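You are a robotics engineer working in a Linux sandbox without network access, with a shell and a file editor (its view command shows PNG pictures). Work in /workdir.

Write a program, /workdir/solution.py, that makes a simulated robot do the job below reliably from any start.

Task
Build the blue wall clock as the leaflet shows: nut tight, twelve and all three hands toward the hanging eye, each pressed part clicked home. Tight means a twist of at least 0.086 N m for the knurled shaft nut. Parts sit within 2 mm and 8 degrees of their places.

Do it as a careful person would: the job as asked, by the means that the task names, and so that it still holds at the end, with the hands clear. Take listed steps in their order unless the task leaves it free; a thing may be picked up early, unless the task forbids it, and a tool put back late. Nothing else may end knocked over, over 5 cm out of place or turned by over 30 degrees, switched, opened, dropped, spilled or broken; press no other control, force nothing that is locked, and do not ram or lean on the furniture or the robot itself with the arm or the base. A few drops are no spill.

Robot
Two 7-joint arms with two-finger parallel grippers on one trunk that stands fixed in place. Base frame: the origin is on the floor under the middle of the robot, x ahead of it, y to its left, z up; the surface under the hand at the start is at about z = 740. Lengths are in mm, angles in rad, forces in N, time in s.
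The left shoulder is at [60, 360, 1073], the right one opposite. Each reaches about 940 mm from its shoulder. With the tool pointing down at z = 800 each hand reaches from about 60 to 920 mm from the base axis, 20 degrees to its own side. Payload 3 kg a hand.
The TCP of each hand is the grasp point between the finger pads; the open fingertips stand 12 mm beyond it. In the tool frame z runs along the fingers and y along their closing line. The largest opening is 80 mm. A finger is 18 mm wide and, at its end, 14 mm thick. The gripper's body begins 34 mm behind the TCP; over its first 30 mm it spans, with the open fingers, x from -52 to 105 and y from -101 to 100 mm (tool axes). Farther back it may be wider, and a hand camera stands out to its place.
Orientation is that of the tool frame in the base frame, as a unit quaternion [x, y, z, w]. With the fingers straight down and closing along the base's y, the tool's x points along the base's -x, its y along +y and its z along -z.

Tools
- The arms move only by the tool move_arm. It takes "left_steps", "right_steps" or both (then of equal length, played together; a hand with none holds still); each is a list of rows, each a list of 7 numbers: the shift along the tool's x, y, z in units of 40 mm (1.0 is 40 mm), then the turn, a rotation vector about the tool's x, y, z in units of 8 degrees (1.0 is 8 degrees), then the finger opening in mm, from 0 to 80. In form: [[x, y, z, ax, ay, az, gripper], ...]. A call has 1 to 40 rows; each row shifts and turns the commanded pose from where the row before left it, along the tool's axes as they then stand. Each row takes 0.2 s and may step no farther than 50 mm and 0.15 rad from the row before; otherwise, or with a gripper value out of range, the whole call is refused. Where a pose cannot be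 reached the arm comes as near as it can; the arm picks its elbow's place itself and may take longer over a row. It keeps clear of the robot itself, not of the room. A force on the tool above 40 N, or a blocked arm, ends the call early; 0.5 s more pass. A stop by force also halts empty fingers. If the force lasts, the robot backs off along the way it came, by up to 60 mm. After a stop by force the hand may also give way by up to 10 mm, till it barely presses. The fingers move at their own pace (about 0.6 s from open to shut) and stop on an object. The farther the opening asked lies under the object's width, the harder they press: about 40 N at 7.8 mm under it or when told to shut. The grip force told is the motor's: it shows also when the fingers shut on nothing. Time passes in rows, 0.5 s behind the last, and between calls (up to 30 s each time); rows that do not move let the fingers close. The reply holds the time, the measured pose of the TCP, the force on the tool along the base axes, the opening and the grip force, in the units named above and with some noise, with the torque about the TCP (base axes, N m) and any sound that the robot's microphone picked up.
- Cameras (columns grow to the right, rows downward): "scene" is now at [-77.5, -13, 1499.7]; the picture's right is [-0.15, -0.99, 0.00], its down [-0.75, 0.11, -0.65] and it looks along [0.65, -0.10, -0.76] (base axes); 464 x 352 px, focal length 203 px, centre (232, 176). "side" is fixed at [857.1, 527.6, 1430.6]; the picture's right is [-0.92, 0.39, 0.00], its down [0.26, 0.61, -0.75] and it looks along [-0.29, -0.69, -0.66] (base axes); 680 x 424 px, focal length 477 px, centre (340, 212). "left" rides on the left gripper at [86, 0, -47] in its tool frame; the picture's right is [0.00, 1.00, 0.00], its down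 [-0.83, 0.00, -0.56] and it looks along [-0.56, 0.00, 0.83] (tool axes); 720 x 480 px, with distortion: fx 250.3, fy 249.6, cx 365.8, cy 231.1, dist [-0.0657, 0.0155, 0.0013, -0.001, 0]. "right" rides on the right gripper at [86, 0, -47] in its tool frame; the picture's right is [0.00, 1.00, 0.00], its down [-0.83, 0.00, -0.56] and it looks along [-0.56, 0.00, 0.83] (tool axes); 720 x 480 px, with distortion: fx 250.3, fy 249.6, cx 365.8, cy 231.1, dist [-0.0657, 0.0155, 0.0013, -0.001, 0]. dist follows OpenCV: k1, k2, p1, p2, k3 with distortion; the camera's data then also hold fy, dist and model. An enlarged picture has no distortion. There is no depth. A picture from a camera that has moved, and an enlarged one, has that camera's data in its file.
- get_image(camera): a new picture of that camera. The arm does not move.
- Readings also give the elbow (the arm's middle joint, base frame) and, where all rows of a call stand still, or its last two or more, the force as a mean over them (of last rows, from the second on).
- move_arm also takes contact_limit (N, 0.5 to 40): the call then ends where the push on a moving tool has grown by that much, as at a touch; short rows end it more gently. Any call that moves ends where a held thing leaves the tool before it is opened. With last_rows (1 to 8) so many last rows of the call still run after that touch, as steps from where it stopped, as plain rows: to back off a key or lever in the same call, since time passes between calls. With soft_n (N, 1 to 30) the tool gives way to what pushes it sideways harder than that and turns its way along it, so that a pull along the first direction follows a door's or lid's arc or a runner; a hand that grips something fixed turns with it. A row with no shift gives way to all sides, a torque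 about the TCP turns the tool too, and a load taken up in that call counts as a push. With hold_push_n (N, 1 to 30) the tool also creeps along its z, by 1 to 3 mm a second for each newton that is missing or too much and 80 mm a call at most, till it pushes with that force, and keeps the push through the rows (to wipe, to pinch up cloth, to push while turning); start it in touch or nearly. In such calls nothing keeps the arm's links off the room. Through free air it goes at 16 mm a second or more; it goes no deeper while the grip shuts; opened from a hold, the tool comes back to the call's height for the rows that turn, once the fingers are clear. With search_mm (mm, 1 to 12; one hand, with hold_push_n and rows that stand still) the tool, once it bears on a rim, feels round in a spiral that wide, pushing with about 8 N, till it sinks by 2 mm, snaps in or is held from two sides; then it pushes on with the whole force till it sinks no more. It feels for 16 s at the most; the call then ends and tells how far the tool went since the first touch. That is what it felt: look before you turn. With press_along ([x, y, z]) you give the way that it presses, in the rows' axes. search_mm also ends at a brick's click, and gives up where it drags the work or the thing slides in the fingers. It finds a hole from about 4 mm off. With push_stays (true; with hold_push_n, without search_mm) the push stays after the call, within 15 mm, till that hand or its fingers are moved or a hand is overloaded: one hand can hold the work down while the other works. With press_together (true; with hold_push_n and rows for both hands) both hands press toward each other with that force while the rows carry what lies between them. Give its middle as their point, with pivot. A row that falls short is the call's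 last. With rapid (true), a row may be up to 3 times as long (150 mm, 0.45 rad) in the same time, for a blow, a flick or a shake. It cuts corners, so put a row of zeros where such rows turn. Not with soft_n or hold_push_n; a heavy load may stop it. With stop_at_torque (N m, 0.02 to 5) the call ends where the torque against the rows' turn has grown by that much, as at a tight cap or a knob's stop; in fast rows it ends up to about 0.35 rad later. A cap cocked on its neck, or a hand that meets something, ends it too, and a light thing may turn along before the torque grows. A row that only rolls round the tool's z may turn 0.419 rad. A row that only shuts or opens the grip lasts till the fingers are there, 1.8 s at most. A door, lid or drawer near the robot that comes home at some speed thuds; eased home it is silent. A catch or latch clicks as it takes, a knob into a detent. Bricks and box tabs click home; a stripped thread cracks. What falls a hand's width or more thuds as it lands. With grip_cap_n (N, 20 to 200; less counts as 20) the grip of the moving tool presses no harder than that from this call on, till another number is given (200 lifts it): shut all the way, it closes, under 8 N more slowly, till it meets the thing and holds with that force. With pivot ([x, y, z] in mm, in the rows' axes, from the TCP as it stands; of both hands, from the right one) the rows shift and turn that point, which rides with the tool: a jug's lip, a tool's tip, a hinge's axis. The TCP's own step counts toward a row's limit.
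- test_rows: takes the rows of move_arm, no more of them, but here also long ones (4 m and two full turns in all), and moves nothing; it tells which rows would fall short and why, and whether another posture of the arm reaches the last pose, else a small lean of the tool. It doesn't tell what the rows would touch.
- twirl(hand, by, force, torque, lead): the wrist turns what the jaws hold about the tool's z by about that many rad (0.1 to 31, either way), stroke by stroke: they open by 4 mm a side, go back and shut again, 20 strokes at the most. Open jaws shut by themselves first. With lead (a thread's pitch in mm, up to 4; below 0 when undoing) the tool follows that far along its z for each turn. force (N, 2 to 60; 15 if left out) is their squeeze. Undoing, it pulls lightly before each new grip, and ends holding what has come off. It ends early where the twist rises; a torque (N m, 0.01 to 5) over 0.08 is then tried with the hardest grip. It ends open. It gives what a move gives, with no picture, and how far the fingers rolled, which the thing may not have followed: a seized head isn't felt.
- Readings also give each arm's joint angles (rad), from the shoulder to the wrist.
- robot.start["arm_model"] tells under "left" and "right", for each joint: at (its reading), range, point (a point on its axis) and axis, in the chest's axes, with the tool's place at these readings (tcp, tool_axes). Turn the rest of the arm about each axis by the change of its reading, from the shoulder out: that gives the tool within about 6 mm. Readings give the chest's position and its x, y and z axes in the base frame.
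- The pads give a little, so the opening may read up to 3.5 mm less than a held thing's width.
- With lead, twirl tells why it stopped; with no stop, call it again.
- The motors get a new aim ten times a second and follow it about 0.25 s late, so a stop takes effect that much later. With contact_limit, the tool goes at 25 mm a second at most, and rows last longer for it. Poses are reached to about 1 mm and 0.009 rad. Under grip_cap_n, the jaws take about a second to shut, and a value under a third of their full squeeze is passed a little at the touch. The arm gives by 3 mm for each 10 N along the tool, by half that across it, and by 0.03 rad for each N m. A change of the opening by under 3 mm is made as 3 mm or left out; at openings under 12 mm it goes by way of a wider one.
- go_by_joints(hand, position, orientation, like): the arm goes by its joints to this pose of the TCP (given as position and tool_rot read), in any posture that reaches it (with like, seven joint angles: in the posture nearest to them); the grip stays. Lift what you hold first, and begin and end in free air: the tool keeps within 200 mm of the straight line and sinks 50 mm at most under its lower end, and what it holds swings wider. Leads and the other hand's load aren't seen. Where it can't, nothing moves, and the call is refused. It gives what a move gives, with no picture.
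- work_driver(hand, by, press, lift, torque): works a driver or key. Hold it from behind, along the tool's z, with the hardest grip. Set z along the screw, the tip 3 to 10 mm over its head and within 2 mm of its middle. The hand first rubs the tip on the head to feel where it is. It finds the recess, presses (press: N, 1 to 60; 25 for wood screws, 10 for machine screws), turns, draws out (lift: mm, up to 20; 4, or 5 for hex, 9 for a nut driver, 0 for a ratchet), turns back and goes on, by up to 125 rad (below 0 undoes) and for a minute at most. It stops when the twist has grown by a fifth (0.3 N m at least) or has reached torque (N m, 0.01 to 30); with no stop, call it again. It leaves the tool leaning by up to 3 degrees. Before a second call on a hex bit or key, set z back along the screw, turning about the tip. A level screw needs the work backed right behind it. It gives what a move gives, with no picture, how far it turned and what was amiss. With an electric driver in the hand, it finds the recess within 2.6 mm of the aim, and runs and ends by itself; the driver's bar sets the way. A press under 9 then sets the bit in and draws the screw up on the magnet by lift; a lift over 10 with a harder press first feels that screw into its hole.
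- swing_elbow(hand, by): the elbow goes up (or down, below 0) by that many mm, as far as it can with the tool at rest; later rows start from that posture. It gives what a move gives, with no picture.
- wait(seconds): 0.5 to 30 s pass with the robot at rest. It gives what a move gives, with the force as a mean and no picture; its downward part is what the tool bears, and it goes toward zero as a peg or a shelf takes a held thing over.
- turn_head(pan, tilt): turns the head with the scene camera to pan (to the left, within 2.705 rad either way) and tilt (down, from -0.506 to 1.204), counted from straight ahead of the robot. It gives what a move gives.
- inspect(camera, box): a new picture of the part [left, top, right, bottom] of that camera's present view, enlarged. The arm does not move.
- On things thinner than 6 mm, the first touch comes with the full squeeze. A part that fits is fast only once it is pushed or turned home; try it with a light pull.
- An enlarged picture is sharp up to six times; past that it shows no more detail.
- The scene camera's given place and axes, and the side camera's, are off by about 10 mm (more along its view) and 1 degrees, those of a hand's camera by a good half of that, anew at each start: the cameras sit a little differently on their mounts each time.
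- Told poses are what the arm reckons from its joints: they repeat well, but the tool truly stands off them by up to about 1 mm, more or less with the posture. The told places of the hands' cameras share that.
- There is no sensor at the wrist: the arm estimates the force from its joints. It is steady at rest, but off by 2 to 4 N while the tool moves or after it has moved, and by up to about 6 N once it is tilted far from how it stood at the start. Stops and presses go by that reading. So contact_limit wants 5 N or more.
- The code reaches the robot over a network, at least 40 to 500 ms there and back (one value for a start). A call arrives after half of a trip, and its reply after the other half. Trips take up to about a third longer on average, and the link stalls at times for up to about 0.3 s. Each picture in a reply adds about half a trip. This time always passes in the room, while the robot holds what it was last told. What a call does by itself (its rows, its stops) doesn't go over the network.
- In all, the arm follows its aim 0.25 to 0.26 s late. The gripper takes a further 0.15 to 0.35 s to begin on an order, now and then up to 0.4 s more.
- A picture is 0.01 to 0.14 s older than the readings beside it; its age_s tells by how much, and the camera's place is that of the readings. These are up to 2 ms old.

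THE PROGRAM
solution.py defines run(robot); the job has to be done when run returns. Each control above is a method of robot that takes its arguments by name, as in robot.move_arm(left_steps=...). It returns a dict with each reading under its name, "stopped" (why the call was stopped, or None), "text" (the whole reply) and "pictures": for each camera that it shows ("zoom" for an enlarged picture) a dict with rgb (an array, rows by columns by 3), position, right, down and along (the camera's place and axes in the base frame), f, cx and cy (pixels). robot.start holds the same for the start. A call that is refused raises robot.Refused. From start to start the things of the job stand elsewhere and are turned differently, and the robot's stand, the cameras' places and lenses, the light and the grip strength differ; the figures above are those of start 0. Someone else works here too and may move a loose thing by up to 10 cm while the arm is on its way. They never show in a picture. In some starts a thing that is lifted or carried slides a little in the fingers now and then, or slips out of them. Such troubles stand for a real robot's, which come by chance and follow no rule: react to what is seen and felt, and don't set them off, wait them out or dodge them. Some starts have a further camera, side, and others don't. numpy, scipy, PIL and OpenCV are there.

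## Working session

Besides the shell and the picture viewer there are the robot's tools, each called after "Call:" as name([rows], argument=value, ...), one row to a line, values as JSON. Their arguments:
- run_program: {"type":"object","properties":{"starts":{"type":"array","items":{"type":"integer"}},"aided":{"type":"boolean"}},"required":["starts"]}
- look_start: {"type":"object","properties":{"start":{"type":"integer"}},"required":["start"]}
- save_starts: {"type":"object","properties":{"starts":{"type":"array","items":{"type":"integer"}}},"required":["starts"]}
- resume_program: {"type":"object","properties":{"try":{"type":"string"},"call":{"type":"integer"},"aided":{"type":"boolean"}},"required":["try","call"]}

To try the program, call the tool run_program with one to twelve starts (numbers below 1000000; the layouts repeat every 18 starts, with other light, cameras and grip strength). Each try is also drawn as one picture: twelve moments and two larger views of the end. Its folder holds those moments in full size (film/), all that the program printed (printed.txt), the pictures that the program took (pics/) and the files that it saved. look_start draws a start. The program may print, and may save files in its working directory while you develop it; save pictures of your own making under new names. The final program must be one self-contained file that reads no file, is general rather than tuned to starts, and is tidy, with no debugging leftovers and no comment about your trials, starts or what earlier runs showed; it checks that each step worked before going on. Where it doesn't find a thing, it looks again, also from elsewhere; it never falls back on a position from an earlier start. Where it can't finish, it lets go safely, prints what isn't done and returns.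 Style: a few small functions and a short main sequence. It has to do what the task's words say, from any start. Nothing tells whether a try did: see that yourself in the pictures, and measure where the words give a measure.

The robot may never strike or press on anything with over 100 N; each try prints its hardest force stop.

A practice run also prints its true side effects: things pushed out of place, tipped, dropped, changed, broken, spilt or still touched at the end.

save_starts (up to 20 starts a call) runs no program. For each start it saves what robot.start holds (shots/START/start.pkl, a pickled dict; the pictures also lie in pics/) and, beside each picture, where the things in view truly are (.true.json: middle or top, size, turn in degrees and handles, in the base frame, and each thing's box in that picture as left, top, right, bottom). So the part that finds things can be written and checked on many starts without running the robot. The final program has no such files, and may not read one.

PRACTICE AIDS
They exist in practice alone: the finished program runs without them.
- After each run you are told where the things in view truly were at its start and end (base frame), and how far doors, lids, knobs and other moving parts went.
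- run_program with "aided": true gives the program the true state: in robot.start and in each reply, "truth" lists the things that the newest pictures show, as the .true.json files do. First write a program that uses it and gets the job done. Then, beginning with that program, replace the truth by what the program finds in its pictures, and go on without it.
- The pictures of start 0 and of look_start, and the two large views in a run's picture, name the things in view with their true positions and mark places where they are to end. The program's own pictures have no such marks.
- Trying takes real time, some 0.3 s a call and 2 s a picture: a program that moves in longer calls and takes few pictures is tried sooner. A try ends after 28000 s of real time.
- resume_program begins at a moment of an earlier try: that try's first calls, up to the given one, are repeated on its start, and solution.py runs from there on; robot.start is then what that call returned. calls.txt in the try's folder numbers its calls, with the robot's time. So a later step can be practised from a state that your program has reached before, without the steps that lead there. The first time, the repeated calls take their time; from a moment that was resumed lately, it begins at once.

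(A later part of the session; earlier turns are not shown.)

```bash
cd /workdir; cat src/e_bench.py src/f_steps.py
```

```text
# ---------------------------------------------------------------- looking

SURE = 0.45
SURVEY = 'case', 'dial', 'battery', 'rubber', 'brass', 'nut', 'movement', 'long', 'sweep', 'short', 'stud', 'bezel'
LOOKOUTS = (0, 0), (-130, 0), (0, 220), (0, -220), (100, 0)


def around(limit, pitch):
    return np.arange(-round(limit / pitch), round(limit / pitch) + 1) * pitch


def see(arm, part, guess, within, turn=5.0, depth=0.0, side=2.0):
    """Looks for a part so many mm and degrees around a guess: its pose, how sure that is, and the sight."""
    view = arm.view(arm.look(carry(guess, part.outline), within + 5))
    step = 2.0 if part.size > 25 and within > 4 else 1.0
    ray = carry(inv(guess), view.eye)
    nearer = around(part.doubt * (within > 4) / abs(ray[2]), step / part.size)
    slants = around(30 * (part.rolls and within > 4), 10)
    turns = [pose(*share * ray, yaw, slant) for yaw in around(min(turn, part.period / 2), math.degrees(2 * step / part.size))
             for slant in slants for share in nearer]
    m, agree = locate([(view, part.edges)], guess, (within, within, depth), part.slack(side), turns, step)
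    return unrolled(m) if part.rolls else m, agree, (view, part.edges)


def see_in_hand(arm, part):
    """Finds anew how a part lies in the fingers."""
    view = View(arm.look(carry(arm.tool @ arm.grasp, part.outline), 8), np.eye(4), arm.mount, arm.width)
    slack = 1.5 if part.size > 25 else 0.1, 2, 1.5, part.size / 25, part.size / 25, 2 if part.period else 0
    grasp, agree = fit([(view, part.edges)], arm.grasp, slack, 1.5)
    if agree < SURE + 0.2:
        swings = [inv(arm.grasp) @ pose(pitch=angle) @ arm.grasp for angle in around(15, 3)]
        slid, better = locate([(view, part.edges)], arm.grasp, (4, 1, 5), slack, swings)
        if better > max(SURE, agree) + 0.15:
            grasp, agree = slid, better
    if agree > SURE - 0.1:
        arm.grasp = grasp


def overlook(arm, part, m, yaw):
    """Brings the camera over a part at a pose, the tool at this yaw."""
    points = carry(m, part.outline)
    centre = (points.min(0) + points.max(0)) / 2
    radius = norm(points - centre, axis=1).max()
    arm.travel(arm.near(raised(tool_down(centre, yaw), 55 + 0.75 * radius) @ pose(x=0.3 * radius - 62)))


def seek(arm, part, near, known):
    """Looks for a part from one lookout after another, first near a point; not on the known parts."""
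    for offset in LOOKOUTS:
        centre = near + (*offset, 0)
        arm.travel(arm.near(tool_down((*centre[:2], TABLE + 270), 0) @ pose(pitch=15), 640))
        for radius in (130, 330):
            view = arm.view(arm.look([centre], radius))
            found = [(score / (1 + (norm(m[:3, 3] - near) / 400) ** 2), m)
                     for score, m in likely_poses(view, part, centre, radius)
                     if all(other.distance(m[:2, 3]) > 6 for other in known)]
            for _, guess in sorted(found, key=lambda pair: -pair[0])[:3]:
                m, agree, _ = see(arm, part, guess, 14 if part.size > 60 else 6, 12 if len(part.patches) > 1 else 180)
                if agree > SURE + 0.15:
                    return m
    raise Stuck(f'the {part.name} is not to be seen')


# ---------------------------------------------------------------- the bench

Plan = collections.namedtuple('Plan', 'cost arm grip first last')


class Bench:
    """The arms, the parts, and the clock as far as it is built."""

    def __init__(self, robot):
        self.arms = [Arm(robot, 'left'), Arm(robot, 'right')]
        self.parts = kit()
        self.case, self.movement, _, _, self.dial = self.parts[:5]
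        self.case.inside = True
        self.built = [self.case]

    def use(self, arm):
        """One arm works at a time; the other waits aside."""
        if arm is not self.arm:
            self.arm.park()
        self.arm = arm
        return arm

    def loose(self):
        return [part for part in self.parts if not part.inside]

    def mark(self):
        """The part that the clock is found by."""
        return self.dial if self.dial.inside else self.movement if self.movement.home else self.case

    def seat(self, part):
        return self.case.pose @ part.seat

    def survey(self):
        for arm in self.arms[::-1]:
            if not any(arm.calibrate() for _ in range(3)):
                raise Stuck(f'the {arm.side} camera does not show its fingers')
        self.arms[1].park()
        near, known = (620, 60), []
        for part in sorted(self.parts, key=lambda part: SURVEY.index(part.name.split()[0])):
            part.pose = part.source = seek(self.arm, part, np.r_[near, TABLE + part.rest], known)
            near = part.pose[:2, 3]
            known.append(part)

    def find_again(self, part):
        """Seeks a part that has been moved or has fallen, be it into the clock."""
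        for other in self.built[1:]:
            other.pose = self.seat(other)
        part.doubt = 22
        alike = [other for other in self.built if other.edges is part.edges or 'hand' in other.name]
        part.pose = seek(self.arm, part, np.r_[part.pose[:2, 3], TABLE + 20], alike)

    def see_clock(self, within, turn=5.0, turned=0.0, earlier=None):
        """Finds the clock anew from where the camera is, with the help of an earlier sight; returns its own."""
        mark = self.mark()
        m, agree, sight = see(self.arm, mark, self.seat(mark) @ pose(yaw=turned), within, turn)
        if agree > SURE - 0.1:
            self.case.pose = (fit([earlier, sight], m, mark.slack(), 1)[0] if earlier else m) @ inv(mark.seat)
            return sight

    def find_clock(self, yaw):
        """Looks down on the clock, the tool at this yaw to it, and seeks it if it has been moved."""
        mark = self.mark()
        for _ in range(3):
            overlook(self.arm, mark, self.seat(mark), yaw_of(self.case.pose) + yaw)
            sight = self.see_clock(8)
            if sight:
                return sight
            self.case.pose = seek(self.arm, mark, self.seat(mark)[:3, 3], []) @ inv(mark.seat)
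        raise Stuck('the clock is not to be seen')

    def crowded(self, part, tool, opening):
        """Whether the fingers would come down on another part."""
        tips = carry(tool, list(itertools.product((-7, 7), np.outer((-1, 1), opening / 2 + np.array([2, 12])).flat, [TIP])))
        others = [other for other in self.loose() + [self.case] * (not part.inside) if other is not part]
        return any(other.distance(tip) < 6 for other in others if norm((other.pose - tool)[:2, 3]) < 150 for tip in tips)

    def plan(self, part, frame, tried=()):
        """The easiest way to take a part to its seat in a clock at this pose."""
        options = []
        for arm, grip in itertools.product(self.arms, part.grips):
            effort = lambda m: arm.effort(m @ grip.pose)
            first = min((part.pose @ twin for twin in part.twins), key=effort)
            last = min(part.ways_in(frame), key=effort)
            cost = effort(first) + effort(last) + grip.opening + 8 * (arm is not self.arm)
            cost += 300 * self.crowded(part, first @ grip.pose, grip.opening)
            cost += sum(60 * (grip.opening == other.opening) + 60 * np.allclose(grip.pose[:3, 3], other.pose[:3, 3])
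                        for other in tried)
            options.append(Plan(cost, arm, grip, first, last))
        return min(options, key=lambda option: option.cost)

    def has_room(self, frame):
        """Whether the clock could stand at this pose, clear of loose parts and of the boards and stands."""
        points = carry(frame, self.case.outline)[:, :2]
        things = [(part.pose, part.margin) for part in self.loose()]
        things += [(part.source, part.margin) for part in self.built[1:] if part.rest > 12]
        return all(norm(points - m[:2, 3], axis=1).min() > margin + 8 for m, margin in things)


# ---------------------------------------------------------------- the steps

WEIGHT_ON_NUT = 9


def holding(arm, part, m):
    """The pose of the tool that brings the part in its fingers to a pose."""
    tool = m @ inv(arm.grasp)
    if part.size > 25 and lean_of(tool) > 1.2:
        return tool
    upright = tool_down((0, 0, 0), yaw_of(tool))
    return pose(*m[:3, 3] - carry(upright, arm.grasp[:3, 3])) @ upright


def sight_up(arm, part, plan):
    """Looks at a part from above and from where the fingers are about to take it."""
    straight = lambda m: m if lean_of(m) > 6 else level(m)
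    overlook(arm, part, plan.first, yaw_of(plan.first @ plan.grip.pose))
    m, agree, above = see(arm, part, plan.first, 8)
    if agree > SURE:
        arm.travel(raised(straight(m) @ plan.grip.pose, 24), 0)
        _, agree, beside = see(arm, part, m, 1, 0)
        if agree > SURE - 0.15:
            m = fit([above, beside], m, part.slack(), 1)[0]
            return straight(unrolled(m) if part.rolls else m)
    raise Missing('it is not where it was')


def grab(bench, part, plan):
    arm, grip = bench.use(plan.arm), plan.grip
    arm.opening = float(grip.opening)
    part.pose = sight_up(arm, part, plan)
    goal = part.pose @ grip.pose
    arm.settle(raised(goal, 13))
    arm.lower(arm.tool[2, 3] - goal[2, 3], 3, 8)
    if arm.tool[2, 3] > goal[2, 3] + 2.5:
        raise Trouble('the fingers do not get down beside it')
    arm.grip(0, grip_cap_n=part.squeeze)
    arm.stay(0.6)
    if abs(arm.width - grip.width) > 0.8 + 0.07 * grip.width:
        raise Trouble('the fingers did not close on it')
    arm.grasp, arm.held_width = inv(arm.tool) @ part.pose, arm.width


def room_needed(bench, part):
    """The least shift of the clock after which an arm can bring a part into it."""
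    def serves(frame, reach):
        plan = bench.plan(part, frame)
        return plan.cost < 1000 and plan.arm.span(plan.last @ plan.grip.pose) < reach

    if not serves(bench.case.pose, REACH - 10):
        shifts = sorted(itertools.product(range(-120, 31, 10), range(-120, 121, 10)), key=norm)
        for reach, shift in itertools.product((REACH - 35, REACH - 15), shifts):
            if bench.has_room(pose(*shift) @ bench.case.pose) and serves(pose(*shift) @ bench.case.pose, reach):
                return pose(*shift)


def draw_nearer(bench, shift):
    """Slides the clock over the mat, held by its wall."""
    bench.find_clock(-yaw_of(bench.case.pose))
    handle = bench.dial if bench.dial.inside else bench.case
    handle.pose = bench.seat(handle)
    plan = bench.plan(handle, shift @ bench.case.pose)
    grab(bench, handle, plan)
    plan.arm.move(shift @ plan.arm.tool, step=6, contact_limit=15)
    bench.case.pose = level(plan.arm.tool @ plan.arm.grasp) @ inv(handle.seat)
    plan.arm.release()


def pick(bench, part, tried):
    shift = room_needed(bench, part)
    if shift is not None:
        draw_nearer(bench, shift)
    plan = bench.plan(part, bench.case.pose, tried)
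    tried.append(plan.grip)
    grab(bench, part, plan)
    part.source, part.doubt = part.pose, 0
    see_in_hand(plan.arm, part)
    plan.arm.lift(9, step=3)
    plan.arm.lift(35)


def put_back(arm, part):
    arm.travel(raised(part.source @ inv(arm.grasp), 15))
    arm.lower(16)
    part.pose = part.source
    arm.release()


def insert(bench, part):
    """Brings the part in the fingers to its seat, feels for the way in, and lets it go."""
    arm = bench.arm
    way = min(part.ways_in(bench.case.pose), key=lambda m: arm.effort(m @ inv(arm.grasp)))
    seat = inv(bench.case.pose) @ way
    over = lambda height: holding(arm, part, raised(bench.case.pose @ seat, height))
    height = lambda: (arm.tool @ arm.grasp - bench.case.pose @ seat)[2, 3]
    above = bench.find_clock(yaw_of(over(0)) - yaw_of(bench.case.pose))
    see_in_hand(arm, part)
    arm.travel(over(part.hover + 6), 0)
    if part.size < 60 and not bench.see_clock(1, 0, earlier=above) and not part.rolls:
        raise Trouble('the clock is not where it was')
    see_in_hand(arm, part)
    arm.move(over(part.hover))
    arm.settle(over(part.hover), arm.grasp[:3, 3])
    arm.clicked = False
    if not part.tight:
        arm.lower(part.hover + 1.5)
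    if height() > part.rim:
        arm.stay(1, hold_push_n=8, search_mm=3)
    if height() > part.rim and not arm.clicked:
        raise Trouble('it did not go in')
    if part.tight and part.clicks:
        arm.press()
    part.pose = arm.tool @ arm.grasp
    arm.release()
    part.inside, part.home = True, arm.clicked


def push_home(bench, part):
    """Presses on a part with the fingertips; one that does not click is only touched down."""
    point, opening = part.push
    options = [(arm, part.seat @ raised(tool_down(point, yaw), TIP)) for arm in bench.arms for yaw in (90, -90)]
    arm, tool = min(options, key=lambda o: o[0].effort(bench.case.pose @ o[1]) + 8 * (o[0] is not bench.arm))
    bench.use(arm).opening = float(opening)
    bench.find_clock(yaw_of(tool))
    arm.travel(raised(bench.case.pose @ tool, 25), 0)
    arm.settle(raised(bench.case.pose @ tool, 13))
    arm.clicked = False
    arm.lower(15)
    if part.clicks:
        arm.press()
    arm.ease()
    arm.lift(35)
    part.home = arm.clicked


def screw_down(bench, nut):
    """Turns the nut, pressing on it, till the clock under that weight turns along with it."""
    arm = bench.arm
    for _ in range(12):
        axis = carry(bench.seat(nut), (0, 0, 14.5))
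        start = tool_down(axis, 100 + bearing(axis, arm.shoulder))
        arm.opening = 28.0
        arm.travel(raised(start, 3), 0)
        arm.settle(start)
        arm.grip(0, grip_cap_n=200)
        arm.stay(0.6, hold_push_n=WEIGHT_ON_NUT)
        if abs(arm.width - nut.grips[0].width) > 2:
            raise Trouble('the fingers did not close on it')
        for _ in range(6):
            before = yaw_of(bench.case.pose)
            arm.play([(0, 0, 0, 0, 0, 50 / 8 / 3)] * 3, hold_push_n=WEIGHT_ON_NUT)
            if not bench.see_clock(3, 30, -25):
                raise Trouble('the dial is not seen')
            if wrap(before - yaw_of(bench.case.pose)) > 6:
                nut.home = True
                return arm.release(12)
        arm.ease()
        arm.grip(28)
    raise Trouble('it does not get tight')


def check(bench, part):
    """Looks whether a part lies in its seat; tells how far over it."""
    if not bench.see_clock(4):
        bench.find_clock(yaw_of(bench.arm.tool) - yaw_of(bench.case.pose))
    seat = bench.seat(part)
    m, agree, _ = see(bench.arm, part, raised(seat, part.rim / 2), 1, depth=2 + part.rim / 2, side=0.3)
    x, y, z = (inv(seat) @ m)[:3, 3]
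    if agree < SURE - 0.1 or math.hypot(x, y) > 2.5 or abs(wrap(yaw_of(m) - yaw_of(seat), part.period or 1)) > 7:
        raise (Trouble if part.home else Missing)('it is not seen in its seat')
    return z


def fasten(bench, part):
    """Makes a part fast that has been put into its place."""
    proud = check(bench, part) > 1.2
    if part.name == 'nut' and not part.home:
        screw_down(bench, part)
    elif not part.home and (part.clicks or proud):
        push_home(bench, part)
        if part.clicks and not part.home:
            raise Trouble('it has not clicked')
        check(bench, part)


def recover(bench, part, troubles):
    """Gets clear after a step has failed, and finds out where the part is."""
    arm = bench.arm
    arm.read(arm.robot.wait(seconds=0.6))
    if arm.holds():
        arm.ease()
        arm.lift(30)
        if len(troubles) % 3 == 0:
            put_back(arm, part)
        return
    slipped = arm.grasp is not None
    if slipped:
        part.pose = arm.tool @ arm.grasp
    arm.release()
    if isinstance(troubles[-1], Missing):
        part.inside = slipped and norm((part.pose - bench.seat(part))[:2, 3]) < 3 and part is not bench.dial
        if not part.inside:
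            bench.find_again(part)


def build_in(bench, part):
    """Puts a part into the clock and makes it fast; a step that fails is tried again."""
    tried, troubles = [], []
    while len(troubles) < 8:
        try:
            if troubles:
                recover(bench, part, troubles)
            if not part.inside and not bench.arm.holds():
                pick(bench, part, tried)
            if not part.inside:
                insert(bench, part)
            fasten(bench, part)
            return bench.built.append(part)
        except Trouble as trouble:
            print(f'{part.name}: {trouble}')
            troubles.append(trouble)
    raise Stuck(f'the {part.name} is not fast in its place')


def withdraw(bench):
    """Lays down what is still in the fingers and takes the hand away."""
    with contextlib.suppress(Trouble):
        if bench.arm.holds():
            bench.arm.lift(30)
            put_back(bench.arm, bench.loose()[0])
    with contextlib.suppress(Trouble):
        bench.arm.release()
        bench.arm.park()


def run(robot):
    bench = Bench(robot)
    try:
        bench.survey()
        for part in bench.loose():
            build_in(bench, part)
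        print('The clock is built.')
    except (Trouble, Stuck, robot.Refused) as reason:
        print(f'Stopped: {reason}. Not done:', ', '.join(part.name for part in bench.parts if part not in bench.built))
    withdraw(bench)
```

```bash
cd /workdir; cat src/b_vision.py src/b_where.py src/c_models.py
```

```text
# ---------------------------------------------------------------- edge models and their fit
# A model is an array with a row for each point of an edge: place, tangent, and the colour that
# the left of the tangent has more of than the right (ANY: unknown).

ANY = (0.0, 0.0, 0.0)
LIGHT = (0.58, 0.58, 0.58)
DARK = (-0.58, -0.58, -0.58)
PALE = (0.2, 0.5, 0.85)
RED = (0.75, -0.45, -0.45)
GREEN = (-0.7, 0.7, 0.0)
GOLD = (0.7, 0.45, -0.55)


def line(a, b, colour=ANY, gap=1.0):
    a, b = np.array(a, float), np.array(b, float)
    n = max(2, round(norm(b - a) / gap))
    places = a + np.outer(np.linspace(0.12, 0.88, n), b - a)
    return np.c_[places, np.tile([*(b - a) / norm(b - a), *colour], (n, 1))]


def outline(corners, z, colour=ANY, gap=1.0):
    """A level polygon, its corners counter-clockwise; the colour is that of its inside."""
    pairs = zip(corners, [*corners[1:], corners[0]])
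    return np.vstack([line((*a, z), (*b, z), colour, gap) for a, b in pairs])


def circle(radius, z, colour=ANY, n=40, at=(0, 0), middle=0.0, span=360.0):
    """A level circle, or an arc about the direction middle; the colour is that of its inside."""
    a = np.radians(middle + span * ((np.arange(n) + 0.5) / n - 0.5))
    c, s = np.cos(a), np.sin(a)
    return np.c_[at[0] + radius * c, at[1] + radius * s, np.full(n, z), -s, c, np.zeros(n),
                 np.tile(colour, (n, 1))]


def bearing(eye, at=(0, 0)):
    return math.degrees(math.atan2(eye[1] - at[1], eye[0] - at[0]))


def disc(radius, bottom, top, eye, colour, n=16):
    """The outline of an upright cylinder as seen from the eye."""
    return np.vstack([circle(radius, top, colour, n, middle=bearing(eye) + 180, span=165),
                      circle(radius, bottom, colour, n, middle=bearing(eye), span=165)])


def mirrored(edges):
    """The edges and their image across the y axis."""
    return np.vstack([edges, edges * [-1, 1, 1, 1, -1, -1, 1, 1, 1]])


def placed(m, edges):
    return np.c_[carry(m, edges[:, :3]), edges[:, 3:6] @ m[:3, :3].T, edges[:, 6:]]


class View:
    """A picture without distortion, taken from the hand at a pose of the tool."""

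    def __init__(self, picture, tool, mount, opening=None):
        self.rgb = cv2.GaussianBlur(picture['rgb'].astype(np.float32), (0, 0), 0.7)
        self.f = picture['f']
        self.centre = np.array([picture['cx'], picture['cy']]) - 0.5
        self.camera = tool @ mount
        self.eye = self.camera[:3, 3]
        self.tool, self.opening = tool, opening

    def pixels(self, points):
        q = (np.asarray(points, float) - self.eye) @ self.camera[:3, :3]
        return self.centre + self.f * q[..., :2] / np.maximum(q[..., 2:], 1.0)

    def scale(self, point):
        """Pixels to the mm at a point."""
        return self.f / max(20.0, (point - self.eye) @ self.camera[:3, 2])

    def shows(self, uv, margin=3):
        size = np.array(self.rgb.shape[1::-1])
        return ((uv > margin) & (uv < size - 1 - margin)).all(-1)

    def clear(self, points):
        """Which of the points the fingers do not hide."""
        if self.opening is None:
            return np.ones(len(points), bool)
        eye, points = carry(inv(self.tool), self.eye), carry(inv(self.tool), points)
        hidden = np.zeros(len(points), bool)
        for x in (9, 3, -3, -9):
            share = (x - eye[0]) / np.minimum(points[:, 0] - eye[0], -1e-3)
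            _, y, z = (eye + share[:, None] * (points - eye)).T
            beside = np.abs(y) - self.opening / 2
            hidden |= (share < 1.01) & (z < 12.5) & (beside > -0.4) & (beside < 15.5 + (-6 - z).clip(0) * 0.8)
        return ~hidden

    def sample(self, uv, image=None):
        flat = uv.reshape(len(uv), -1, 2).astype(np.float32)
        image = self.rgb if image is None else image
        values = cv2.remap(image, flat, None, cv2.INTER_LINEAR, borderMode=cv2.BORDER_REPLICATE)
        return values.reshape(*uv.shape[:-1], -1)

    def edges(self, model, m):
        """The edges of a model at a pose that the picture can show."""
        edges = placed(m, model(carry(inv(m), self.eye)))
        seen = self.clear(edges[:, :3]) & self.shows(self.pixels(edges[:, :3]))
        return edges[seen] if seen.mean() > 0.2 else edges

    def project(self, edges):
        """Pixels of the edge points, and the unit normals to the left of their tangents."""
        uv = self.pixels(edges[..., :3])
        along = self.pixels(edges[..., :3] + 0.05 * edges[..., 3:6]) - uv
        along /= norm(along, axis=-1, keepdims=True) + 1e-9
        return uv, along[..., ::-1] * [1, -1]

    def edge_offsets(self, edges, reach):
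        """For each edge point: pixels to the picture's edge along its normal, and its strength."""
        uv, normal = self.project(edges)
        steps = np.arange(-math.ceil(reach) - 2, math.ceil(reach) + 3)
        across = uv[:, None] + steps[:, None] * normal[:, None]
        along = normal[:, None, ::-1] * [1, -1]
        profile = sum(self.sample(across + k * along) for k in (-2, 0, 2)) / 3
        rise = contrast(profile[:, 2:] - profile[:, :-2], edges[:, None, 6:])
        before, peak, after = rise[:, :-2], rise[:, 1:-1], rise[:, 2:]
        merit = np.sqrt(peak.clip(0)) * np.exp(-0.7 * (steps[2:-2] / reach) ** 2)
        pick = np.arange(len(uv)), (merit * (peak >= before) * (peak >= after)).argmax(1)
        before, peak, after = before[pick], peak[pick], after[pick]
        fraction = 0.5 * (after - before) / np.maximum(2 * peak - before - after, 1e-3)
        strength = ((peak - 3) / 7).clip(0, 1) * (peak >= before) * (peak >= after) * self.shows(uv)
        return steps[2:-2][pick[1]] + fraction.clip(-1, 1), strength, uv, normal

    def scan(self, model, poses, step):
        """How well a model's edges lie on the picture's at each of many poses, a step apart."""
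        blur = max(1.0, 0.45 * step * self.scale(poses[len(poses) // 2][:3, 3]))
        soft = cv2.GaussianBlur(self.rgb, (0, 0), blur) * blur * 2.5
        dv, du = np.gradient(soft, axis=(0, 1))
        scores = []
        for _, group in itertools.groupby(poses, key=lambda m: m[:3, :3].round(3).tobytes()):
            group = np.array(list(group))
            middle = group[len(group) // 2]
            edges = self.edges(model, middle)
            edges = edges[::1 + len(edges) // 160]
            normal = self.project(edges)[1]
            uv = self.pixels(edges[:, :3] + (group[:, None, :3, 3] - middle[:3, 3]))
            rise = contrast(self.sample(uv, du) * normal[:, :1] + self.sample(uv, dv) * normal[:, 1:], edges[:, 6:])
            scores.append((rise / (np.abs(rise) + 25) * self.shows(uv)).mean(1))
        return np.concatenate(scores)


def contrast(change, colour):
    return np.where(colour.any(-1), (change * colour).sum(-1), 0.8 * norm(change, axis=-1))


def fit(sights, start, slack, reach=2.0):
    """Moves a pose till the models lie on the edges of their views; sights are (view, model).

    A model is a function of the camera's place in the part's frame. slack is how far the pose
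    may be expected to move: x, y, z, and the turns about these. Returns the pose and the share
    of the edge points that the pictures bear out.
    """
    m, moved = start.copy(), np.zeros(6)
    prior = np.diag(1 / (np.r_[slack[:3], np.radians(slack[3:])] + 1e-5) ** 2)
    for shrink in (1, 1, 0.6, 0.6, 0.35, 0.35, 0.2, 0, 0, 0):
        rows, errors, weights, agree = [], [], [], []
        for view, model in sights:
            edges = view.edges(model, m)
            scale = view.scale(edges[:, :3].mean(0))
            width = max(3.0, reach * shrink * scale)
            offset, strength, uv, normal = view.edge_offsets(edges, width)
            slope = np.stack([((view.pixels(edges[:, :3] + d) - uv) * normal).sum(1) * 100
                              for d in np.eye(3) / 100], 1)
            rows.append(np.c_[slope, np.cross(edges[:, :3] - m[:3, 3], slope)])
            errors.append(offset)
            weights.append(strength / (1 + (offset / (0.33 * width)) ** 2) ** 2 / (0.33 * width) ** 2)
            agree.append((strength > 0.3) & (np.abs(offset) < max(1.3, 0.12 * scale)))
        rows, errors, weights = np.vstack(rows), np.concatenate(errors), np.concatenate(weights)
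        step = np.linalg.solve(rows.T * weights @ rows + prior, rows.T * weights @ errors - prior @ moved)
        moved += step
        m[:3, 3] += step[:3]
        m[:3, :3] = Rotation.from_rotvec(step[3:]).as_matrix() @ m[:3, :3]
    return m, np.concatenate(agree).mean()


def locate(sights, guess, within, slack, turns=(np.eye(4),), step=1.0):
    """Searches so many mm along x, y and z around a guess, with these turns, and fits the best."""
    axes = [np.arange(-round(w / step), round(w / step) + 1) * step for w in within]
    shifts = np.array(list(itertools.product(*axes)))
    poses = np.repeat([guess @ turn for turn in turns], len(shifts), 0)
    poses[:, :3, 3] += np.tile(shifts, (len(turns), 1))
    tried = []
    for m in poses[np.argsort(-sum(view.scan(model, poses, step) for view, model in sights))[:200]]:
        if all(norm(m[:3, 3] - t[:3, 3]) > 2.1 * step or norm(m[:3, :3] - t[:3, :3]) > 0.3 for t in tried):
            tried.append(m)
    return max((fit(sights, m, slack, 1.5 * step) for m in tried[:4]), key=lambda found: found[1])


# ---------------------------------------------------------------- colour patches and their search
# A tint is log(red / green), log(blue / green) and the log of the brightness over the mat's.

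BROWN = [(0.4, -0.28, -0.4), (0.39, -0.32, -0.05)]
BLUE = [(-0.24, 0.61, -0.07)]
BLACK = [(0.05, -0.06, -0.65), (0.05, -0.06, -0.35)]
LEAF = [(-0.5, -0.4, 0.1)]
SCARLET = [(1.2, -0.18, 0.05), (0.9, -0.22, 0.05), (0.6, -0.15, 0.4)]
WHITE = [(0.05, -0.09, 0.95)]
BRASS = [(0.24, -0.8, 0.55), (0.05, -0.65, 0.9), (0.25, -1.1, 0.4)]

Patch = collections.namedtuple('Patch', 'tints radius hole start end', defaults=(0, (0, 0), None))


def patch_weights(patch, points):
    """A patch is what lies within its radius of a point or line; it counts against its surroundings."""
    way = np.subtract(patch.end or patch.start, patch.start)
    share = ((points - patch.start) @ way / max(way @ way, 1e-9)).clip(0, 1)
    distance = norm(points - patch.start - share[..., None] * way, axis=-1)
    inside = (distance >= patch.hole) & (distance <= patch.radius)
    around = (distance > patch.radius + 2) & (distance < patch.radius * 1.2 + 7) | (distance < patch.hole - 2)
    return inside / inside.sum() - around / around.sum()


def likely_poses(view, part, centre, radius):
    """Where a part's patches match the picture, within a radius of a centre and at its height: (score, pose)."""
    pitch = 1.0 if radius < 200 else 1.5
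    grid = lambda half: np.dstack(np.meshgrid(*[np.arange(-(half // pitch), half // pitch + 1) * pitch] * 2))
    floor, window = grid(radius) + centre[:2], grid(part.size + 15)
    uv = view.pixels(np.dstack([floor, np.full(floor.shape[:2], centre[2] + part.top)]))
    logs, shown = np.log(view.sample(uv) + 6), view.shows(uv)
    grey = shown & (np.ptp(logs, axis=-1) < 0.2) & (floor[..., 0] > centre[0])
    usual = np.percentile(logs[grey], 40) if grey.any() else logs.mean()
    tints = np.dstack([logs[..., 0] - logs[..., 1], logs[..., 2] - logs[..., 1], logs.mean(-1) - usual])
    alike = lambda tint: np.exp(-(((tints - tint) / (0.2, 0.25, 0.45)) ** 2).sum(-1)) * shown
    turns = np.arange(0, 360, 10 if len(part.patches) > 1 else 360)
    scores = 1.0
    for patch in part.patches:
        likeness = np.max([alike(tint) for tint in patch.tints], 0).astype(np.float32)
        kernels = [patch_weights(patch, window @ pose(yaw=turn)[:2, :2]) for turn in turns]
        matches = np.array([cv2.filter2D(likeness, -1, kernel) for kernel in kernels])
        scores = scores * (matches.clip(0) + 0.03) ** (1 / len(part.patches))
    best = scores.max(0)
    peaks = np.argwhere((best == ndimage.maximum_filter(best, 21)) & (best > 0.13))
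    return [(best[i, j], pose(*floor[i, j], centre[2], turns[scores[:, i, j].argmax()])) for i, j in peaks]


# ---------------------------------------------------------------- the things' shapes

def fingers(opening):
    """The edges of both fingers, in the tool's frame."""
    one = placed(pose(y=opening / 2), np.vstack([
        line((8.95, 9.43, -6), (8.75, 9.5, 9.6), DARK), line((9.2, 14.18, -6), (8.7, 14.3, 9.6), LIGHT, 2),
        line((6.9, 9, 10.83), (5.85, 0.5, 11.38), DARK), line((-8.7, 8.03, -6.37), (9, 8.03, -6.37), DARK, 1.2),
        line((-8.7, 0, -5.86), (-8.7, 8, -6.06), DARK), line((8.3, 23.58, -18), (9.8, 15.18, -6), DARK, 2)]))
    return lambda eye: np.vstack([one, one * [1, -1, 1, -1, 1, -1, 1, 1, 1]])


def block(left, right, front, back, bottom, top, eye, colour, gap):
    """The outline of an upright box: the foot of each side that faces the eye, else its top."""
    corners = [(left, front), (right, front), (right, back), (left, back), (left, front)]
    faces = eye[1] < front, eye[0] > right, eye[1] > back, eye[0] < left
    return np.vstack([line((*a, bottom if seen else top), (*b, bottom if seen else top), colour, gap)
                      for a, b, seen in zip(corners, corners[1:], faces)])


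def behind_wall(edges, eye, radius, top):
    """Leaves out the edges that a round wall hides."""
    share = ((top - edges[:, 2:3]) / (eye[2] - edges[:, 2:3])).clip(0, 1)
    return edges[norm(edges[:, :2] + share * (eye[:2] - edges[:, :2]), axis=1) < radius - 0.5]


def case_outside(eye):
    return np.vstack([circle(67.9, 23, ANY, 30, middle=bearing(eye) + 180, span=200),
                      circle(10.9, 21.5, GOLD, 20, (0, 85.5), 90, 240)])


def case_edges(eye):
    ribs = [(-31.6, -28.6, -27, 27), (28.6, 31.6, -27, 27), (-27, 27, -31.6, -28.6), (-27, -9, 28.6, 31.6),
            (9, 27, 28.6, 31.6)]
    inside = np.vstack([mirrored(circle(2.13, 22, DARK, 8, (38.1, 38.15))),
                        *(block(*rib, 5.7, 11.9, eye, LIGHT, 5) for rib in ribs)])
    return np.vstack([case_outside(eye), circle(62.2, 23, DARK, 40), behind_wall(inside, eye, 62.2, 23)])


def movement_edges(eye):
    arm = [(3.98, 0.91), (0.91, 0.91), (0.91, 3.98)]
    plus = [(20.83 + x * c - y * s, -3.81 + x * s + y * c) for c, s in ((1, 0), (0, 1), (-1, 0), (0, -1))
            for x, y in arm]
    return np.vstack([
        outline(plus, 17.5, LIGHT), outline([(-24.48, -4.49), (-18.61, -4.49), (-18.61, -1.69), (-24.48, -1.69)], 17.5, LIGHT, 0.7),
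        line((-7, 16.68, 17.5), (-1, 16.68, 17.5), LIGHT), line((1, 16.68, 17.5), (7, 16.68, 17.5), LIGHT),
        line((-2.46, 20, 17.5), (-2.46, 26, 17.5), LIGHT), line((-4.44, 24, 17.5), (-4.44, 20, 17.5), LIGHT),
        circle(4, 17.5, GOLD, 10, middle=bearing(eye), span=160),
        outline([(-27.8, -10.85), (27.8, -10.85), (27.8, 27.8), (-27.8, 27.8)], 17.5, ANY, 6)])


def battery_edges(eye):
    """Its x axis runs toward the yellow plus end."""
    near = math.atan2(eye[2], eye[1])
    half = math.acos(min(1.0, 7.1 / math.hypot(eye[1], eye[2])))
    side = lambda x, a: (x, 7.1 * math.cos(near + a), 7.1 * math.sin(near + a))
    ring = lambda x, colour, seen=True: placed(pose(x, yaw=90, roll=90), circle(
        6.95, 0, colour, 16, middle=math.degrees(near) + (0 if seen else 180), span=120))
    sleeves = (-24, 8.9, GREEN), (8.9, 23, GOLD)
    flanks = [line(side(b, -half), side(a, -half), colour, 2) for a, b, colour in sleeves]
    flanks += [line(side(a, half), side(b, half), colour, 2) for a, b, colour in sleeves]
    return np.vstack([*flanks, ring(8.9, (0.9, 0.4, -0.1)), ring(-25, ANY, eye[0] > -25), ring(23.8, ANY, eye[0] < 23.8)])


def rubber_edges(eye):
    return np.vstack([disc(11, 0, 1.7, eye, RED), circle(4.55, 1.7, tuple(-np.array(RED)), 10, middle=bearing(eye), span=140)])


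def brass_edges(eye):
    return np.vstack([disc(9.95, 0, 0.6, eye, ANY), circle(4.6, 0.6, ANY, 10, middle=bearing(eye), span=140)])


def nut_edges(eye):
    return np.vstack([circle(8.6, 5.5, ANY, 16, middle=bearing(eye) + 180, span=150), circle(4.3, 5.5, ANY, 20)])


def dial_edges(eye):
    """Its origin lies in the face."""
    tick = outline([(-1.08, 49.33), (1.08, 49.33), (1.08, 57.13), (-1.08, 57.13)], 0, LIGHT, 2)
    ring = np.vstack([circle(5.15, 0, LIGHT, 8, (0, 51.08), -90, 220), circle(1.8, 0, DARK, 6, (0, 51.08))])
    marks = [placed(pose(yaw=30 * hour), tick if hour % 3 else ring) for hour in range(12)]
    for x, y in ((18.7, 32), (-2.8, 37), (-21.5, 32.3), (-15.7, 32.3), (-35, 18.7)):
        marks += [line((x + 0.8, y - 2.5, 0), (x + 0.8, y + 2.5, 0), LIGHT, 1.2),
                  line((x - 0.8, y + 1.5, 0), (x - 0.8, y - 2.5, 0), LIGHT, 1.2)]
    return np.vstack([behind_wall(np.vstack(marks), eye, 63.7, 20.25), circle(62.1, 20.25, DARK, 24),
                      circle(63.7, 20.25, ANY, 12, middle=bearing(eye) + 180, span=160)])


def stud_edges(eye):
    """Its origin lies in its top."""
    near = bearing(eye)
    steep = eye[2] > 1.3 * norm(eye[:2])
    return np.vstack([circle(4.32, 0, ANY, 24), circle(5.53, -5.7, ANY, 12, middle=near, span=150),
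                      circle(5.53, -1.25, ANY, 24 if steep else 12, middle=near, span=360 if steep else 170)])


def hand_edges(radius, height, bore, blade, colour):
    """A hand with its hub's foot at the origin; blade is the right half of its outline."""
    half = np.vstack([line((*a, 0.8), (*b, 0.8), colour, 3) for a, b in zip(blade, blade[1:])])
    hole = circle(bore, height, ANY, 12 if bore else 0)
    return lambda eye: np.vstack([disc(radius, 0, height, eye, colour), hole, mirrored(half)])


short_edges = hand_edges(6.05, 2.75, 2.8, [(2.82, 9), (4.08, 25.1), (0, 35.1)], PALE)
long_edges = hand_edges(5.34, 2.8, 1.92, [(2.08, 9), (3.14, 37.5), (0, 52.6)], PALE)
sweep_edges = hand_edges(4.35, 3.5, 0, [(0.74, 9), (1.14, 38.2), (0, 56.8)], RED)


def bezel_edges(eye):
    lugs = np.vstack([block(a, b, -3.5, 3.5, 1.5, 13.8, eye, GOLD, 2) for a, b in ((-82.7, -68), (68, 82.7))])
    return np.vstack([circle(67.6, 12.5, GOLD, 48), circle(59.46, 13, tuple(-np.array(GOLD)), 48),
                      lugs[np.abs(lugs[:, 0]) > 69]])
```

```bash
cd /workdir; cat src/z_debug.py y2.py lg.sh mx.sh sh.py ed.py; ls runs | tail -30; cat runs/018_start12/printed.txt | tail -40
```

```text
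# ---- development only
import pickle, time, traceback, sys
_LOG = open('log.txt', 'w'); _N = [0]; _SEEN = []
def say(*a):
    print(*[np.round(x, 2) if isinstance(x, (np.ndarray, float)) else x for x in a], file=_LOG, flush=True)
_print = print
def print(*a, **k):
    _print(*a, **k)
    if 'file' not in k: say('!!', *a)
def ps(m):
    r = Rotation.from_matrix(m[:3, :3]).as_euler('ZYX', degrees=True)
    if abs(r[2]) > 90: r = Rotation.from_matrix((m @ pose(pitch=180))[:3, :3]).as_euler('ZYX', degrees=True)
    return '[%.2f %.2f %.2f | %.1f %.1f %.1f]' % (*m[:3, 3], *r)
class Spy:
    def __init__(self, robot): self._r = robot; self.start = robot.start; self.Refused = robot.Refused; self.truth = {}
    def __getattr__(self, name):
        def call(**kw):
            rep = getattr(self._r, name)(**kw); _N[0] += 1; self.last = rep; self.kw = kw
            if name == 'inspect':
                self.zoom = _N[0]
                h = re.findall('heard.*', rep['text'])
                if h: say('  inspect', h)
            return rep
        return call
_read = Arm.read
def _r(self, reply):
    _read(self, reply)
    if reply is not self.robot.start:
        extra = [l for l in reply['text'].split('\n') if l and not re.match(r'(time|left_|right_|chest|head |left joints|right joints|truth|stops so far)', l)]
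        opts = ' '.join(f'{k[:7]}={v}' for k, v in self.robot.kw.items() if not k.endswith('steps'))
        say(f"  #{_N[0]} t{reply['time']:.1f} {self.side[0]}", ps(self.tool), 'w%.1f/%.0f' % (self.width, self.opening), 'g%.0f' % reply[self.side + '_gripper_force'], 'F', *self.force.round(1), 'Mz', reply[self.side + '_moment'][2], opts, '|', ' | '.join(extra)[:300])
    return reply
Arm.read = _r
_vinit = View.__init__
def _vi(self, picture, tool, mount, opening=None):
    _vinit(self, picture, tool, mount, opening); self.meta = dict(call=_N[0], tool=tool.copy(), mount=mount, opening=opening, f=picture['f'], cx=picture['cx'], cy=picture['cy']); _LAST[0] = self
_LAST = [None]
View.__init__ = _vi
def _note(kind, name, view, m, agree, **kw):
    _SEEN.append(dict(view.meta, kind=kind, name=name, m=m, agree=agree, **kw)); pickle.dump(_SEEN, open('seen.pkl', 'wb'))
_see = see
def see(arm, part, guess, within, *a, **k):
    t0 = time.time(); m, agree, sight = _see(arm, part, guess, within, *a, **k)
    who = sys._getframe(1).f_code.co_name
    say(f'see#{_N[0]} {who} {part.name}', ps(m), 'q%.2f' % agree, 'moved', ps(inv(guess) @ m), '%.1fs' % (time.time() - t0))
    _note(who, part.name, sight[0], m, agree, guess=guess); return m, agree, sight
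_sih = see_in_hand
def see_in_hand(arm, part):
    g0 = arm.grasp; _sih(arm, part); v = _LAST[0]
    q = fit([(v, part.edges)], arm.grasp, (.01,) * 3 + (0,) * 3, .1)[1]
    say(f'hand#{_N[0]} {part.name}', ps(pose(pitch=180) @ arm.grasp), 'q%.2f' % q, 'was', ps(pose(pitch=180) @ g0), 'free', fit([(v, part.edges)], arm.grasp, (3, 3, 3, 0, 0, 0), 1)[0][:3, 3]); _note('hand', part.name, v, arm.grasp, q, guess=g0)
_lp = likely_poses
def likely_poses(view, part, centre, radius):
    out = _lp(view, part, centre, radius); _note('wide', part.name, view, np.eye(4), 0, centre=centre, radius=radius)
    say(f'likely#{_N[0]} {part.name} r{radius}', [(round(float(s), 2), int(m[0, 3]), int(m[1, 3])) for s, m in sorted(out, key=lambda p: -p[0])[:6]]); return out
_cal = Arm.calibrate
def _c(self):
    ok = _cal(self); say('cal', self.side, ok, ps(inv(CAMERA) @ self.mount)); return ok
Arm.calibrate = _c
_B = [None]
def _state(bench):
    return dict(call=_N[0], arm=bench.arm.side, built=[p.name for p in bench.built], parts={p.name: (p.pose, p.source, p.home, p.inside, p.doubt) for p in bench.parts},
                arms={a.side: dict(mount=a.mount, opening=a.opening, lens={k: v for k, v in a.lens.items() if k != 'rgb'}, grasp=a.grasp, held_width=a.held_width) for a in bench.arms})
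_STATES = {}
def _wrap(name):
    f = globals()[name]
    def g(bench, *a, **k):
        _B[0] = bench; tag = f"{name} {getattr(a[0], 'name', '')}"
        say(f'==== #{_N[0]}', tag, 'clock', ps(bench.case.pose))
        _STATES[_N[0], tag] = _state(bench); pickle.dump(_STATES, open('states.pkl', 'wb'))
        out = f(bench, *a, **k)
        if name == 'check': say('   check z %.2f' % out)
        if name == 'grab': say('   grabbed', ps(a[0].pose), 'cost %.0f' % a[1].cost, a[1].arm.side)
        return out
    globals()[name] = g
for _n in 'build_in grab draw_nearer insert push_home screw_down fasten check'.split(): _wrap(_n)
def _off(name):
    f = getattr(Arm, name)
    def g(self, *a, **k):
        out = f(self, *a, **k); b = _B[0]
        if b and len(b.built) < 15 and (name != 'stay' or 'search_mm' in k):
            p = b.parts[len(b.built)]
            if self.grasp is not None:
                d = inv(b.seat(p)) @ self.tool @ self.grasp
                if norm(d[:3, 3]) < 40: say(f'   off after {name}', ps(d))
            elif name != 'settle':
                d = inv(b.seat(p)) @ self.tool @ pose(z=TIP)
                if norm(d[:3, 3]) < 40: say(f'   tips after {name}', ps(d))
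        return out
    setattr(Arm, name, g)
for _n in 'settle lower stay press'.split(): _off(_n)
def restore(robot, run_dir, call):
    S = [s for (c, tag), s in pickle.load(open(f'/workdir/runs/{run_dir}/states.pkl', 'rb')).items() if c == call][0]
    _N[0] = call; rep = robot.wait(seconds=.5)
    robot.start = dict(rep, pictures={k: a['lens'] for k, a in S['arms'].items()})
    bench = Bench(robot)
    for a in bench.arms:
        a.__dict__.update(S['arms'][a.side])
        if a.side == S['arm']: bench.arm = a
    for p in bench.parts: p.pose, p.source, p.home, p.inside, p.doubt = S['parts'][p.name]
    bench.built = [p for p in bench.parts if p.name in S['built']]; _B[0] = bench
    return bench
_run = run
def run(robot):
    try: main(Spy(robot))
    except BaseException: say(traceback.format_exc()); raise
main = _run

WEIGHT_ON_NUT = 5
_sd = screw_down
def screw_down(bench, nut):
    _sd(bench, nut)
    arm = bench.arm
    axis = carry(bench.seat(nut), (0, 0, 14.5))
    start = tool_down(axis, 100 + bearing(axis, arm.shoulder))
    arm.opening = 28.0
    arm.travel(raised(start, 3), 0); arm.settle(start); arm.grip(0, grip_cap_n=200)
    bench.see_clock(4)
    for N in (5, 5, 10, 10, 20, 20, 30, 30):
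        arm.stay(1.0, hold_push_n=N)
        before, t0 = yaw_of(bench.case.pose), yaw_of(arm.tool)
        arm.play([(0, 0, 0, 0, 0, 1)] * 3 + [(0,) * 6] * 3, hold_push_n=N)
        bench.see_clock(3, 20, -15)
        say('EXP N', N, 'tool', wrap(t0 - yaw_of(arm.tool)), 'clock', wrap(before - yaw_of(bench.case.pose)))
    arm.release(12)
_fa = fasten
def fasten(bench, part):
    _fa(bench, part)
    if part.name == 'dial':
        part.clicks = True
        push_home(bench, part); say('EXP dial click', part.home)
        part.clicks = False
        check(bench, part)
#!/bin/bash
# lg.sh RUN FROMCALL TOCALL
awk -v a=$2 -v b=${3:-99999} '{ if (match($0,/#[0-9]+/)) n=substr($0,RSTART+1,RLENGTH-1)+0; if (n>=a && n<=b) print }' runs/${1/_/_start}/log.txt | sed -E 's/ Mz [-0-9.]*//; s/stopped in row ([0-9]+) \((left|right) hand\): the force on the tool changed by as much as was asked; the commanded pose is now the measured one/TOUCH/; s/; the commanded pose is now the measured one//; s/ moved \[/ d[/; s/ [0-9.]+s$//; s/ +\| *$//; s/([0-9]\.[0-9])0 /\1 /g; s/ t[0-9.]+ / /; s/ -?0\.[0-4] -?0\.[0-4]\]/]/g' | cut -c1-${W:-200}
#!/bin/bash
cd /workdir; cat src/[a-f]_*.py src/z_debug.py "$@" > solution.py; python3 -m py_compile solution.py
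# sh.py RUN call[,call..] [width] -> /tmp/a.png : seen entries drawn
import sys
from sv import *
import lib
def show(run,calls,size=520,crop=60,raw=False):
    S=load(run); ims=[]
    for c in calls:
        e=[e for e in S if e['call']==c][-1]; v=vw(run,e)
        if raw or e['kind']=='wide':
            im=np.clip(v.rgb,0,255).astype(np.uint8); im=cv2.resize(im,None,fx=size/im.shape[1],fy=size/im.shape[1],interpolation=cv2.INTER_AREA)
        else: im=lib.draw(v,e['m'],P[e['name']].edges,crop,size)
        im=im.copy(); cv2.putText(im,f"{run[4:]} #{c} {e['name']} {e['agree']:.2f}",(4,14),0,.45,(255,255,0),1); ims.append(im)
    return ims
if __name__=='__main__':
    ims=[]; size=int(sys.argv[1]); cols=int(sys.argv[2])
    for a in sys.argv[3:]:
        run,cs=a.split(':'); raw=run.endswith('r'); run=run.rstrip('r'); run=run.replace('_','_start')
        ims+=show(run,[int(c) for c in cs.split(',')],size,raw=raw)
    H=max(i.shape[0] for i in ims); W=max(i.shape[1] for i in ims); rows=-(-len(ims)//cols)
    out=np.zeros((rows*H,cols*W,3),np.uint8)
    for k,i in enumerate(ims): out[k//cols*H:k//cols*H+i.shape[0],k%cols*W:k%cols*W+i.shape[1]]=i
    Image.fromarray(out).save('/tmp/a.png')
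def sub(f,a,b,n=1):
    f='/workdir/src/'+[x for x in __import__('os').listdir('/workdir/src') if x.startswith(f)][0]
    s=open(f).read(); assert s.count(a)>=1,(f,a); assert n==0 or s.count(a)==n,(f,a,s.count(a)); open(f,'w').write(s.replace(a,b))
012_start12
013_start12
014_start7
015_start36
015_start37
015_start42
015_start43
015_start44
015_start46
015_start51
015_start53
016_start12
016_start14
016_start15
016_start3
016_start4
016_start9
017_start0
017_start1
017_start12
017_start14
017_start15
017_start2
017_start4
017_start6
018_start0
018_start12
018_start14
018_start2
018_start5
stud at 12: it has not clicked
stud at 12: it has not clicked
stud at 12: it has not clicked
stud at 12: it has not clicked
stud at 12: it has not clicked
stud at 12: it has not clicked
stud at 12: it has not clicked
stud at 12: it has not clicked
Stopped: the stud at 12 is not fast in its place. Not done: stud at 12, stud at 3, stud at 6, stud at 9, short hand, long hand, sweep hand, bezel
```

```bash
cd /workdir; grep -n "====" runs/018_start12/log.txt | cut -c1-120 | tail -60; cat runs/018_start2/printed.txt
```

```text
104:==== #99 check movement clock [592.66 96.65 740.13 | -76.5 -0.0 0.0]
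108:==== #101 push_home movement clock [591.41 97.76 739.77 | -73.0 -0.0 0.0]
129:==== #119 check movement clock [591.49 97.65 739.41 | -73.1 -0.0 0.0]
133:==== #121 build_in battery clock [590.88 97.98 739.82 | -73.1 -0.0 0.0]
134:==== #121 grab battery clock [590.88 97.98 739.82 | -73.1 -0.0 0.0]
149:==== #134 insert battery clock [590.88 97.98 739.82 | -73.1 -0.0 0.0]
164:==== #146 fasten battery clock [591.42 97.55 740.69 | -73.3 -0.0 0.0]
165:==== #146 check battery clock [591.42 97.55 740.69 | -73.3 -0.0 0.0]
169:==== #148 push_home battery clock [590.25 97.23 740.22 | -73.3 -0.0 0.0]
187:==== #163 check battery clock [591.38 97.48 740.58 | -73.3 -0.0 0.0]
191:==== #165 build_in rubber washer clock [591.66 97.54 740.54 | -73.2 -0.0 0.0]
192:==== #165 grab rubber washer clock [591.66 97.54 740.54 | -73.2 -0.0 0.0]
208:==== #179 insert rubber washer clock [591.66 97.54 740.54 | -73.2 -0.0 0.0]
224:==== #191 fasten rubber washer clock [590.75 97.76 740.72 | -73.1 -0.0 0.0]
225:==== #191 check rubber washer clock [590.75 97.76 740.72 | -73.1 -0.0 0.0]
229:==== #193 build_in dial clock [590.57 97.90 740.64 | -73.1 -0.0 0.0]
230:==== #193 grab dial clock [590.57 97.90 740.64 | -73.1 -0.0 0.0]
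244:==== #205 insert dial clock [590.57 97.90 740.64 | -73.1 -0.0 0.0]
259:==== #217 fasten dial clock [590.48 97.49 740.49 | -73.1 -0.0 0.0]
260:==== #217 check dial clock [590.48 97.49 740.49 | -73.1 -0.0 0.0]
264:==== #219 push_home dial clock [590.43 98.07 740.35 | -73.1 -0.0 0.0]
286:==== #237 check dial clock [590.28 98.18 739.81 | -73.0 -0.0 0.0]
290:==== #239 build_in brass washer clock [590.23 98.28 740.37 | -73.2 -0.0 0.0]
291:==== #239 grab brass washer clock [590.23 98.28 740.37 | -73.2 -0.0 0.0]
305:==== #251 insert brass washer clock [590.23 98.28 740.37 | -73.2 -0.0 0.0]
319:==== #262 fasten brass washer clock [590.50 97.69 740.17 | -73.2 -0.0 0.0]
320:==== #262 check brass washer clock [590.50 97.69 740.17 | -73.2 -0.0 0.0]
324:==== #264 build_in nut clock [590.20 97.77 739.95 | -73.1 -0.0 0.0]
325:==== #264 grab nut clock [590.20 97.77 739.95 | -73.1 -0.0 0.0]
340:==== #277 insert nut clock [590.20 97.77 739.95 | -73.1 -0.0 0.0]
355:==== #289 fasten nut clock [590.74 97.52 739.68 | -73.1 -0.0 0.0]
356:==== #289 check nut clock [590.74 97.52 739.68 | -73.1 -0.0 0.0]
360:==== #291 screw_down nut clock [594.42 98.32 740.13 | -75.8 -0.0 0.0]
550:==== #472 build_in stud at 12 clock [595.71 94.34 740.26 | -115.0 -0.0 0.0]
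551:==== #472 grab stud at 12 clock [595.71 94.34 740.26 | -115.0 -0.0 0.0]
565:==== #484 insert stud at 12 clock [595.71 94.34 740.26 | -115.0 -0.0 0.0]
593:==== #508 fasten stud at 12 clock [594.42 95.56 739.56 | -115.2 -0.0 0.0]
594:==== #508 check stud at 12 clock [594.42 95.56 739.56 | -115.2 -0.0 0.0]
598:==== #510 push_home stud at 12 clock [593.00 96.60 740.90 | -114.4 -0.0 0.0]
624:==== #532 fasten stud at 12 clock [593.35 96.46 741.27 | -114.4 -0.0 0.0]
625:==== #532 check stud at 12 clock [593.35 96.46 741.27 | -114.4 -0.0 0.0]
629:==== #534 push_home stud at 12 clock [593.47 96.83 741.00 | -114.9 -0.0 0.0]
655:==== #556 fasten stud at 12 clock [593.70 96.83 741.22 | -114.9 -0.0 0.0]
656:==== #556 check stud at 12 clock [593.70 96.83 741.22 | -114.9 -0.0 0.0]
660:==== #558 push_home stud at 12 clock [593.61 96.28 740.98 | -114.3 -0.0 0.0]
685:==== #579 fasten stud at 12 clock [593.90 96.54 741.13 | -114.3 -0.0 0.0]
686:==== #579 check stud at 12 clock [593.90 96.54 741.13 | -114.3 -0.0 0.0]
690:==== #581 push_home stud at 12 clock [593.79 96.45 741.17 | -114.7 -0.0 0.0]
716:==== #603 fasten stud at 12 clock [593.60 96.15 741.43 | -114.7 -0.0 0.0]
717:==== #603 check stud at 12 clock [593.60 96.15 741.43 | -114.7 -0.0 0.0]
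721:==== #605 push_home stud at 12 clock [593.23 96.32 740.43 | -114.7 -0.0 0.0]
747:==== #627 fasten stud at 12 clock [593.67 95.99 741.24 | -114.7 -0.0 0.0]
748:==== #627 check stud at 12 clock [593.67 95.99 741.24 | -114.7 -0.0 0.0]
752:==== #629 push_home stud at 12 clock [593.47 95.69 741.33 | -114.7 -0.0 0.0]
777:==== #650 fasten stud at 12 clock [593.64 95.62 741.14 | -114.7 -0.0 0.0]
778:==== #650 check stud at 12 clock [593.64 95.62 741.14 | -114.7 -0.0 0.0]
782:==== #652 push_home stud at 12 clock [593.43 96.12 740.87 | -114.6 -0.0 0.0]
808:==== #674 fasten stud at 12 clock [593.53 95.70 741.46 | -114.6 -0.0 0.0]
809:==== #674 check stud at 12 clock [593.53 95.70 741.46 | -114.6 -0.0 0.0]
813:==== #676 push_home stud at 12 clock [593.52 95.92 740.98 | -114.7 -0.0 0.0]
battery: the fingers do not get down beside it
battery: the fingers do not get down beside it
stud at 12: it is not seen in its seat
stud at 12: it is not where it was
stud at 12: it is not where it was
stud at 12: it is not where it was
stud at 12: it is not where it was
stud at 12: it is not where it was
stud at 12: it is not where it was
stud at 12: it is not where it was
Stopped: the stud at 12 is not fast in its place. Not done: stud at 12, stud at 3, stud at 6, stud at 9, short hand, long hand, sweep hand, bezel
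```

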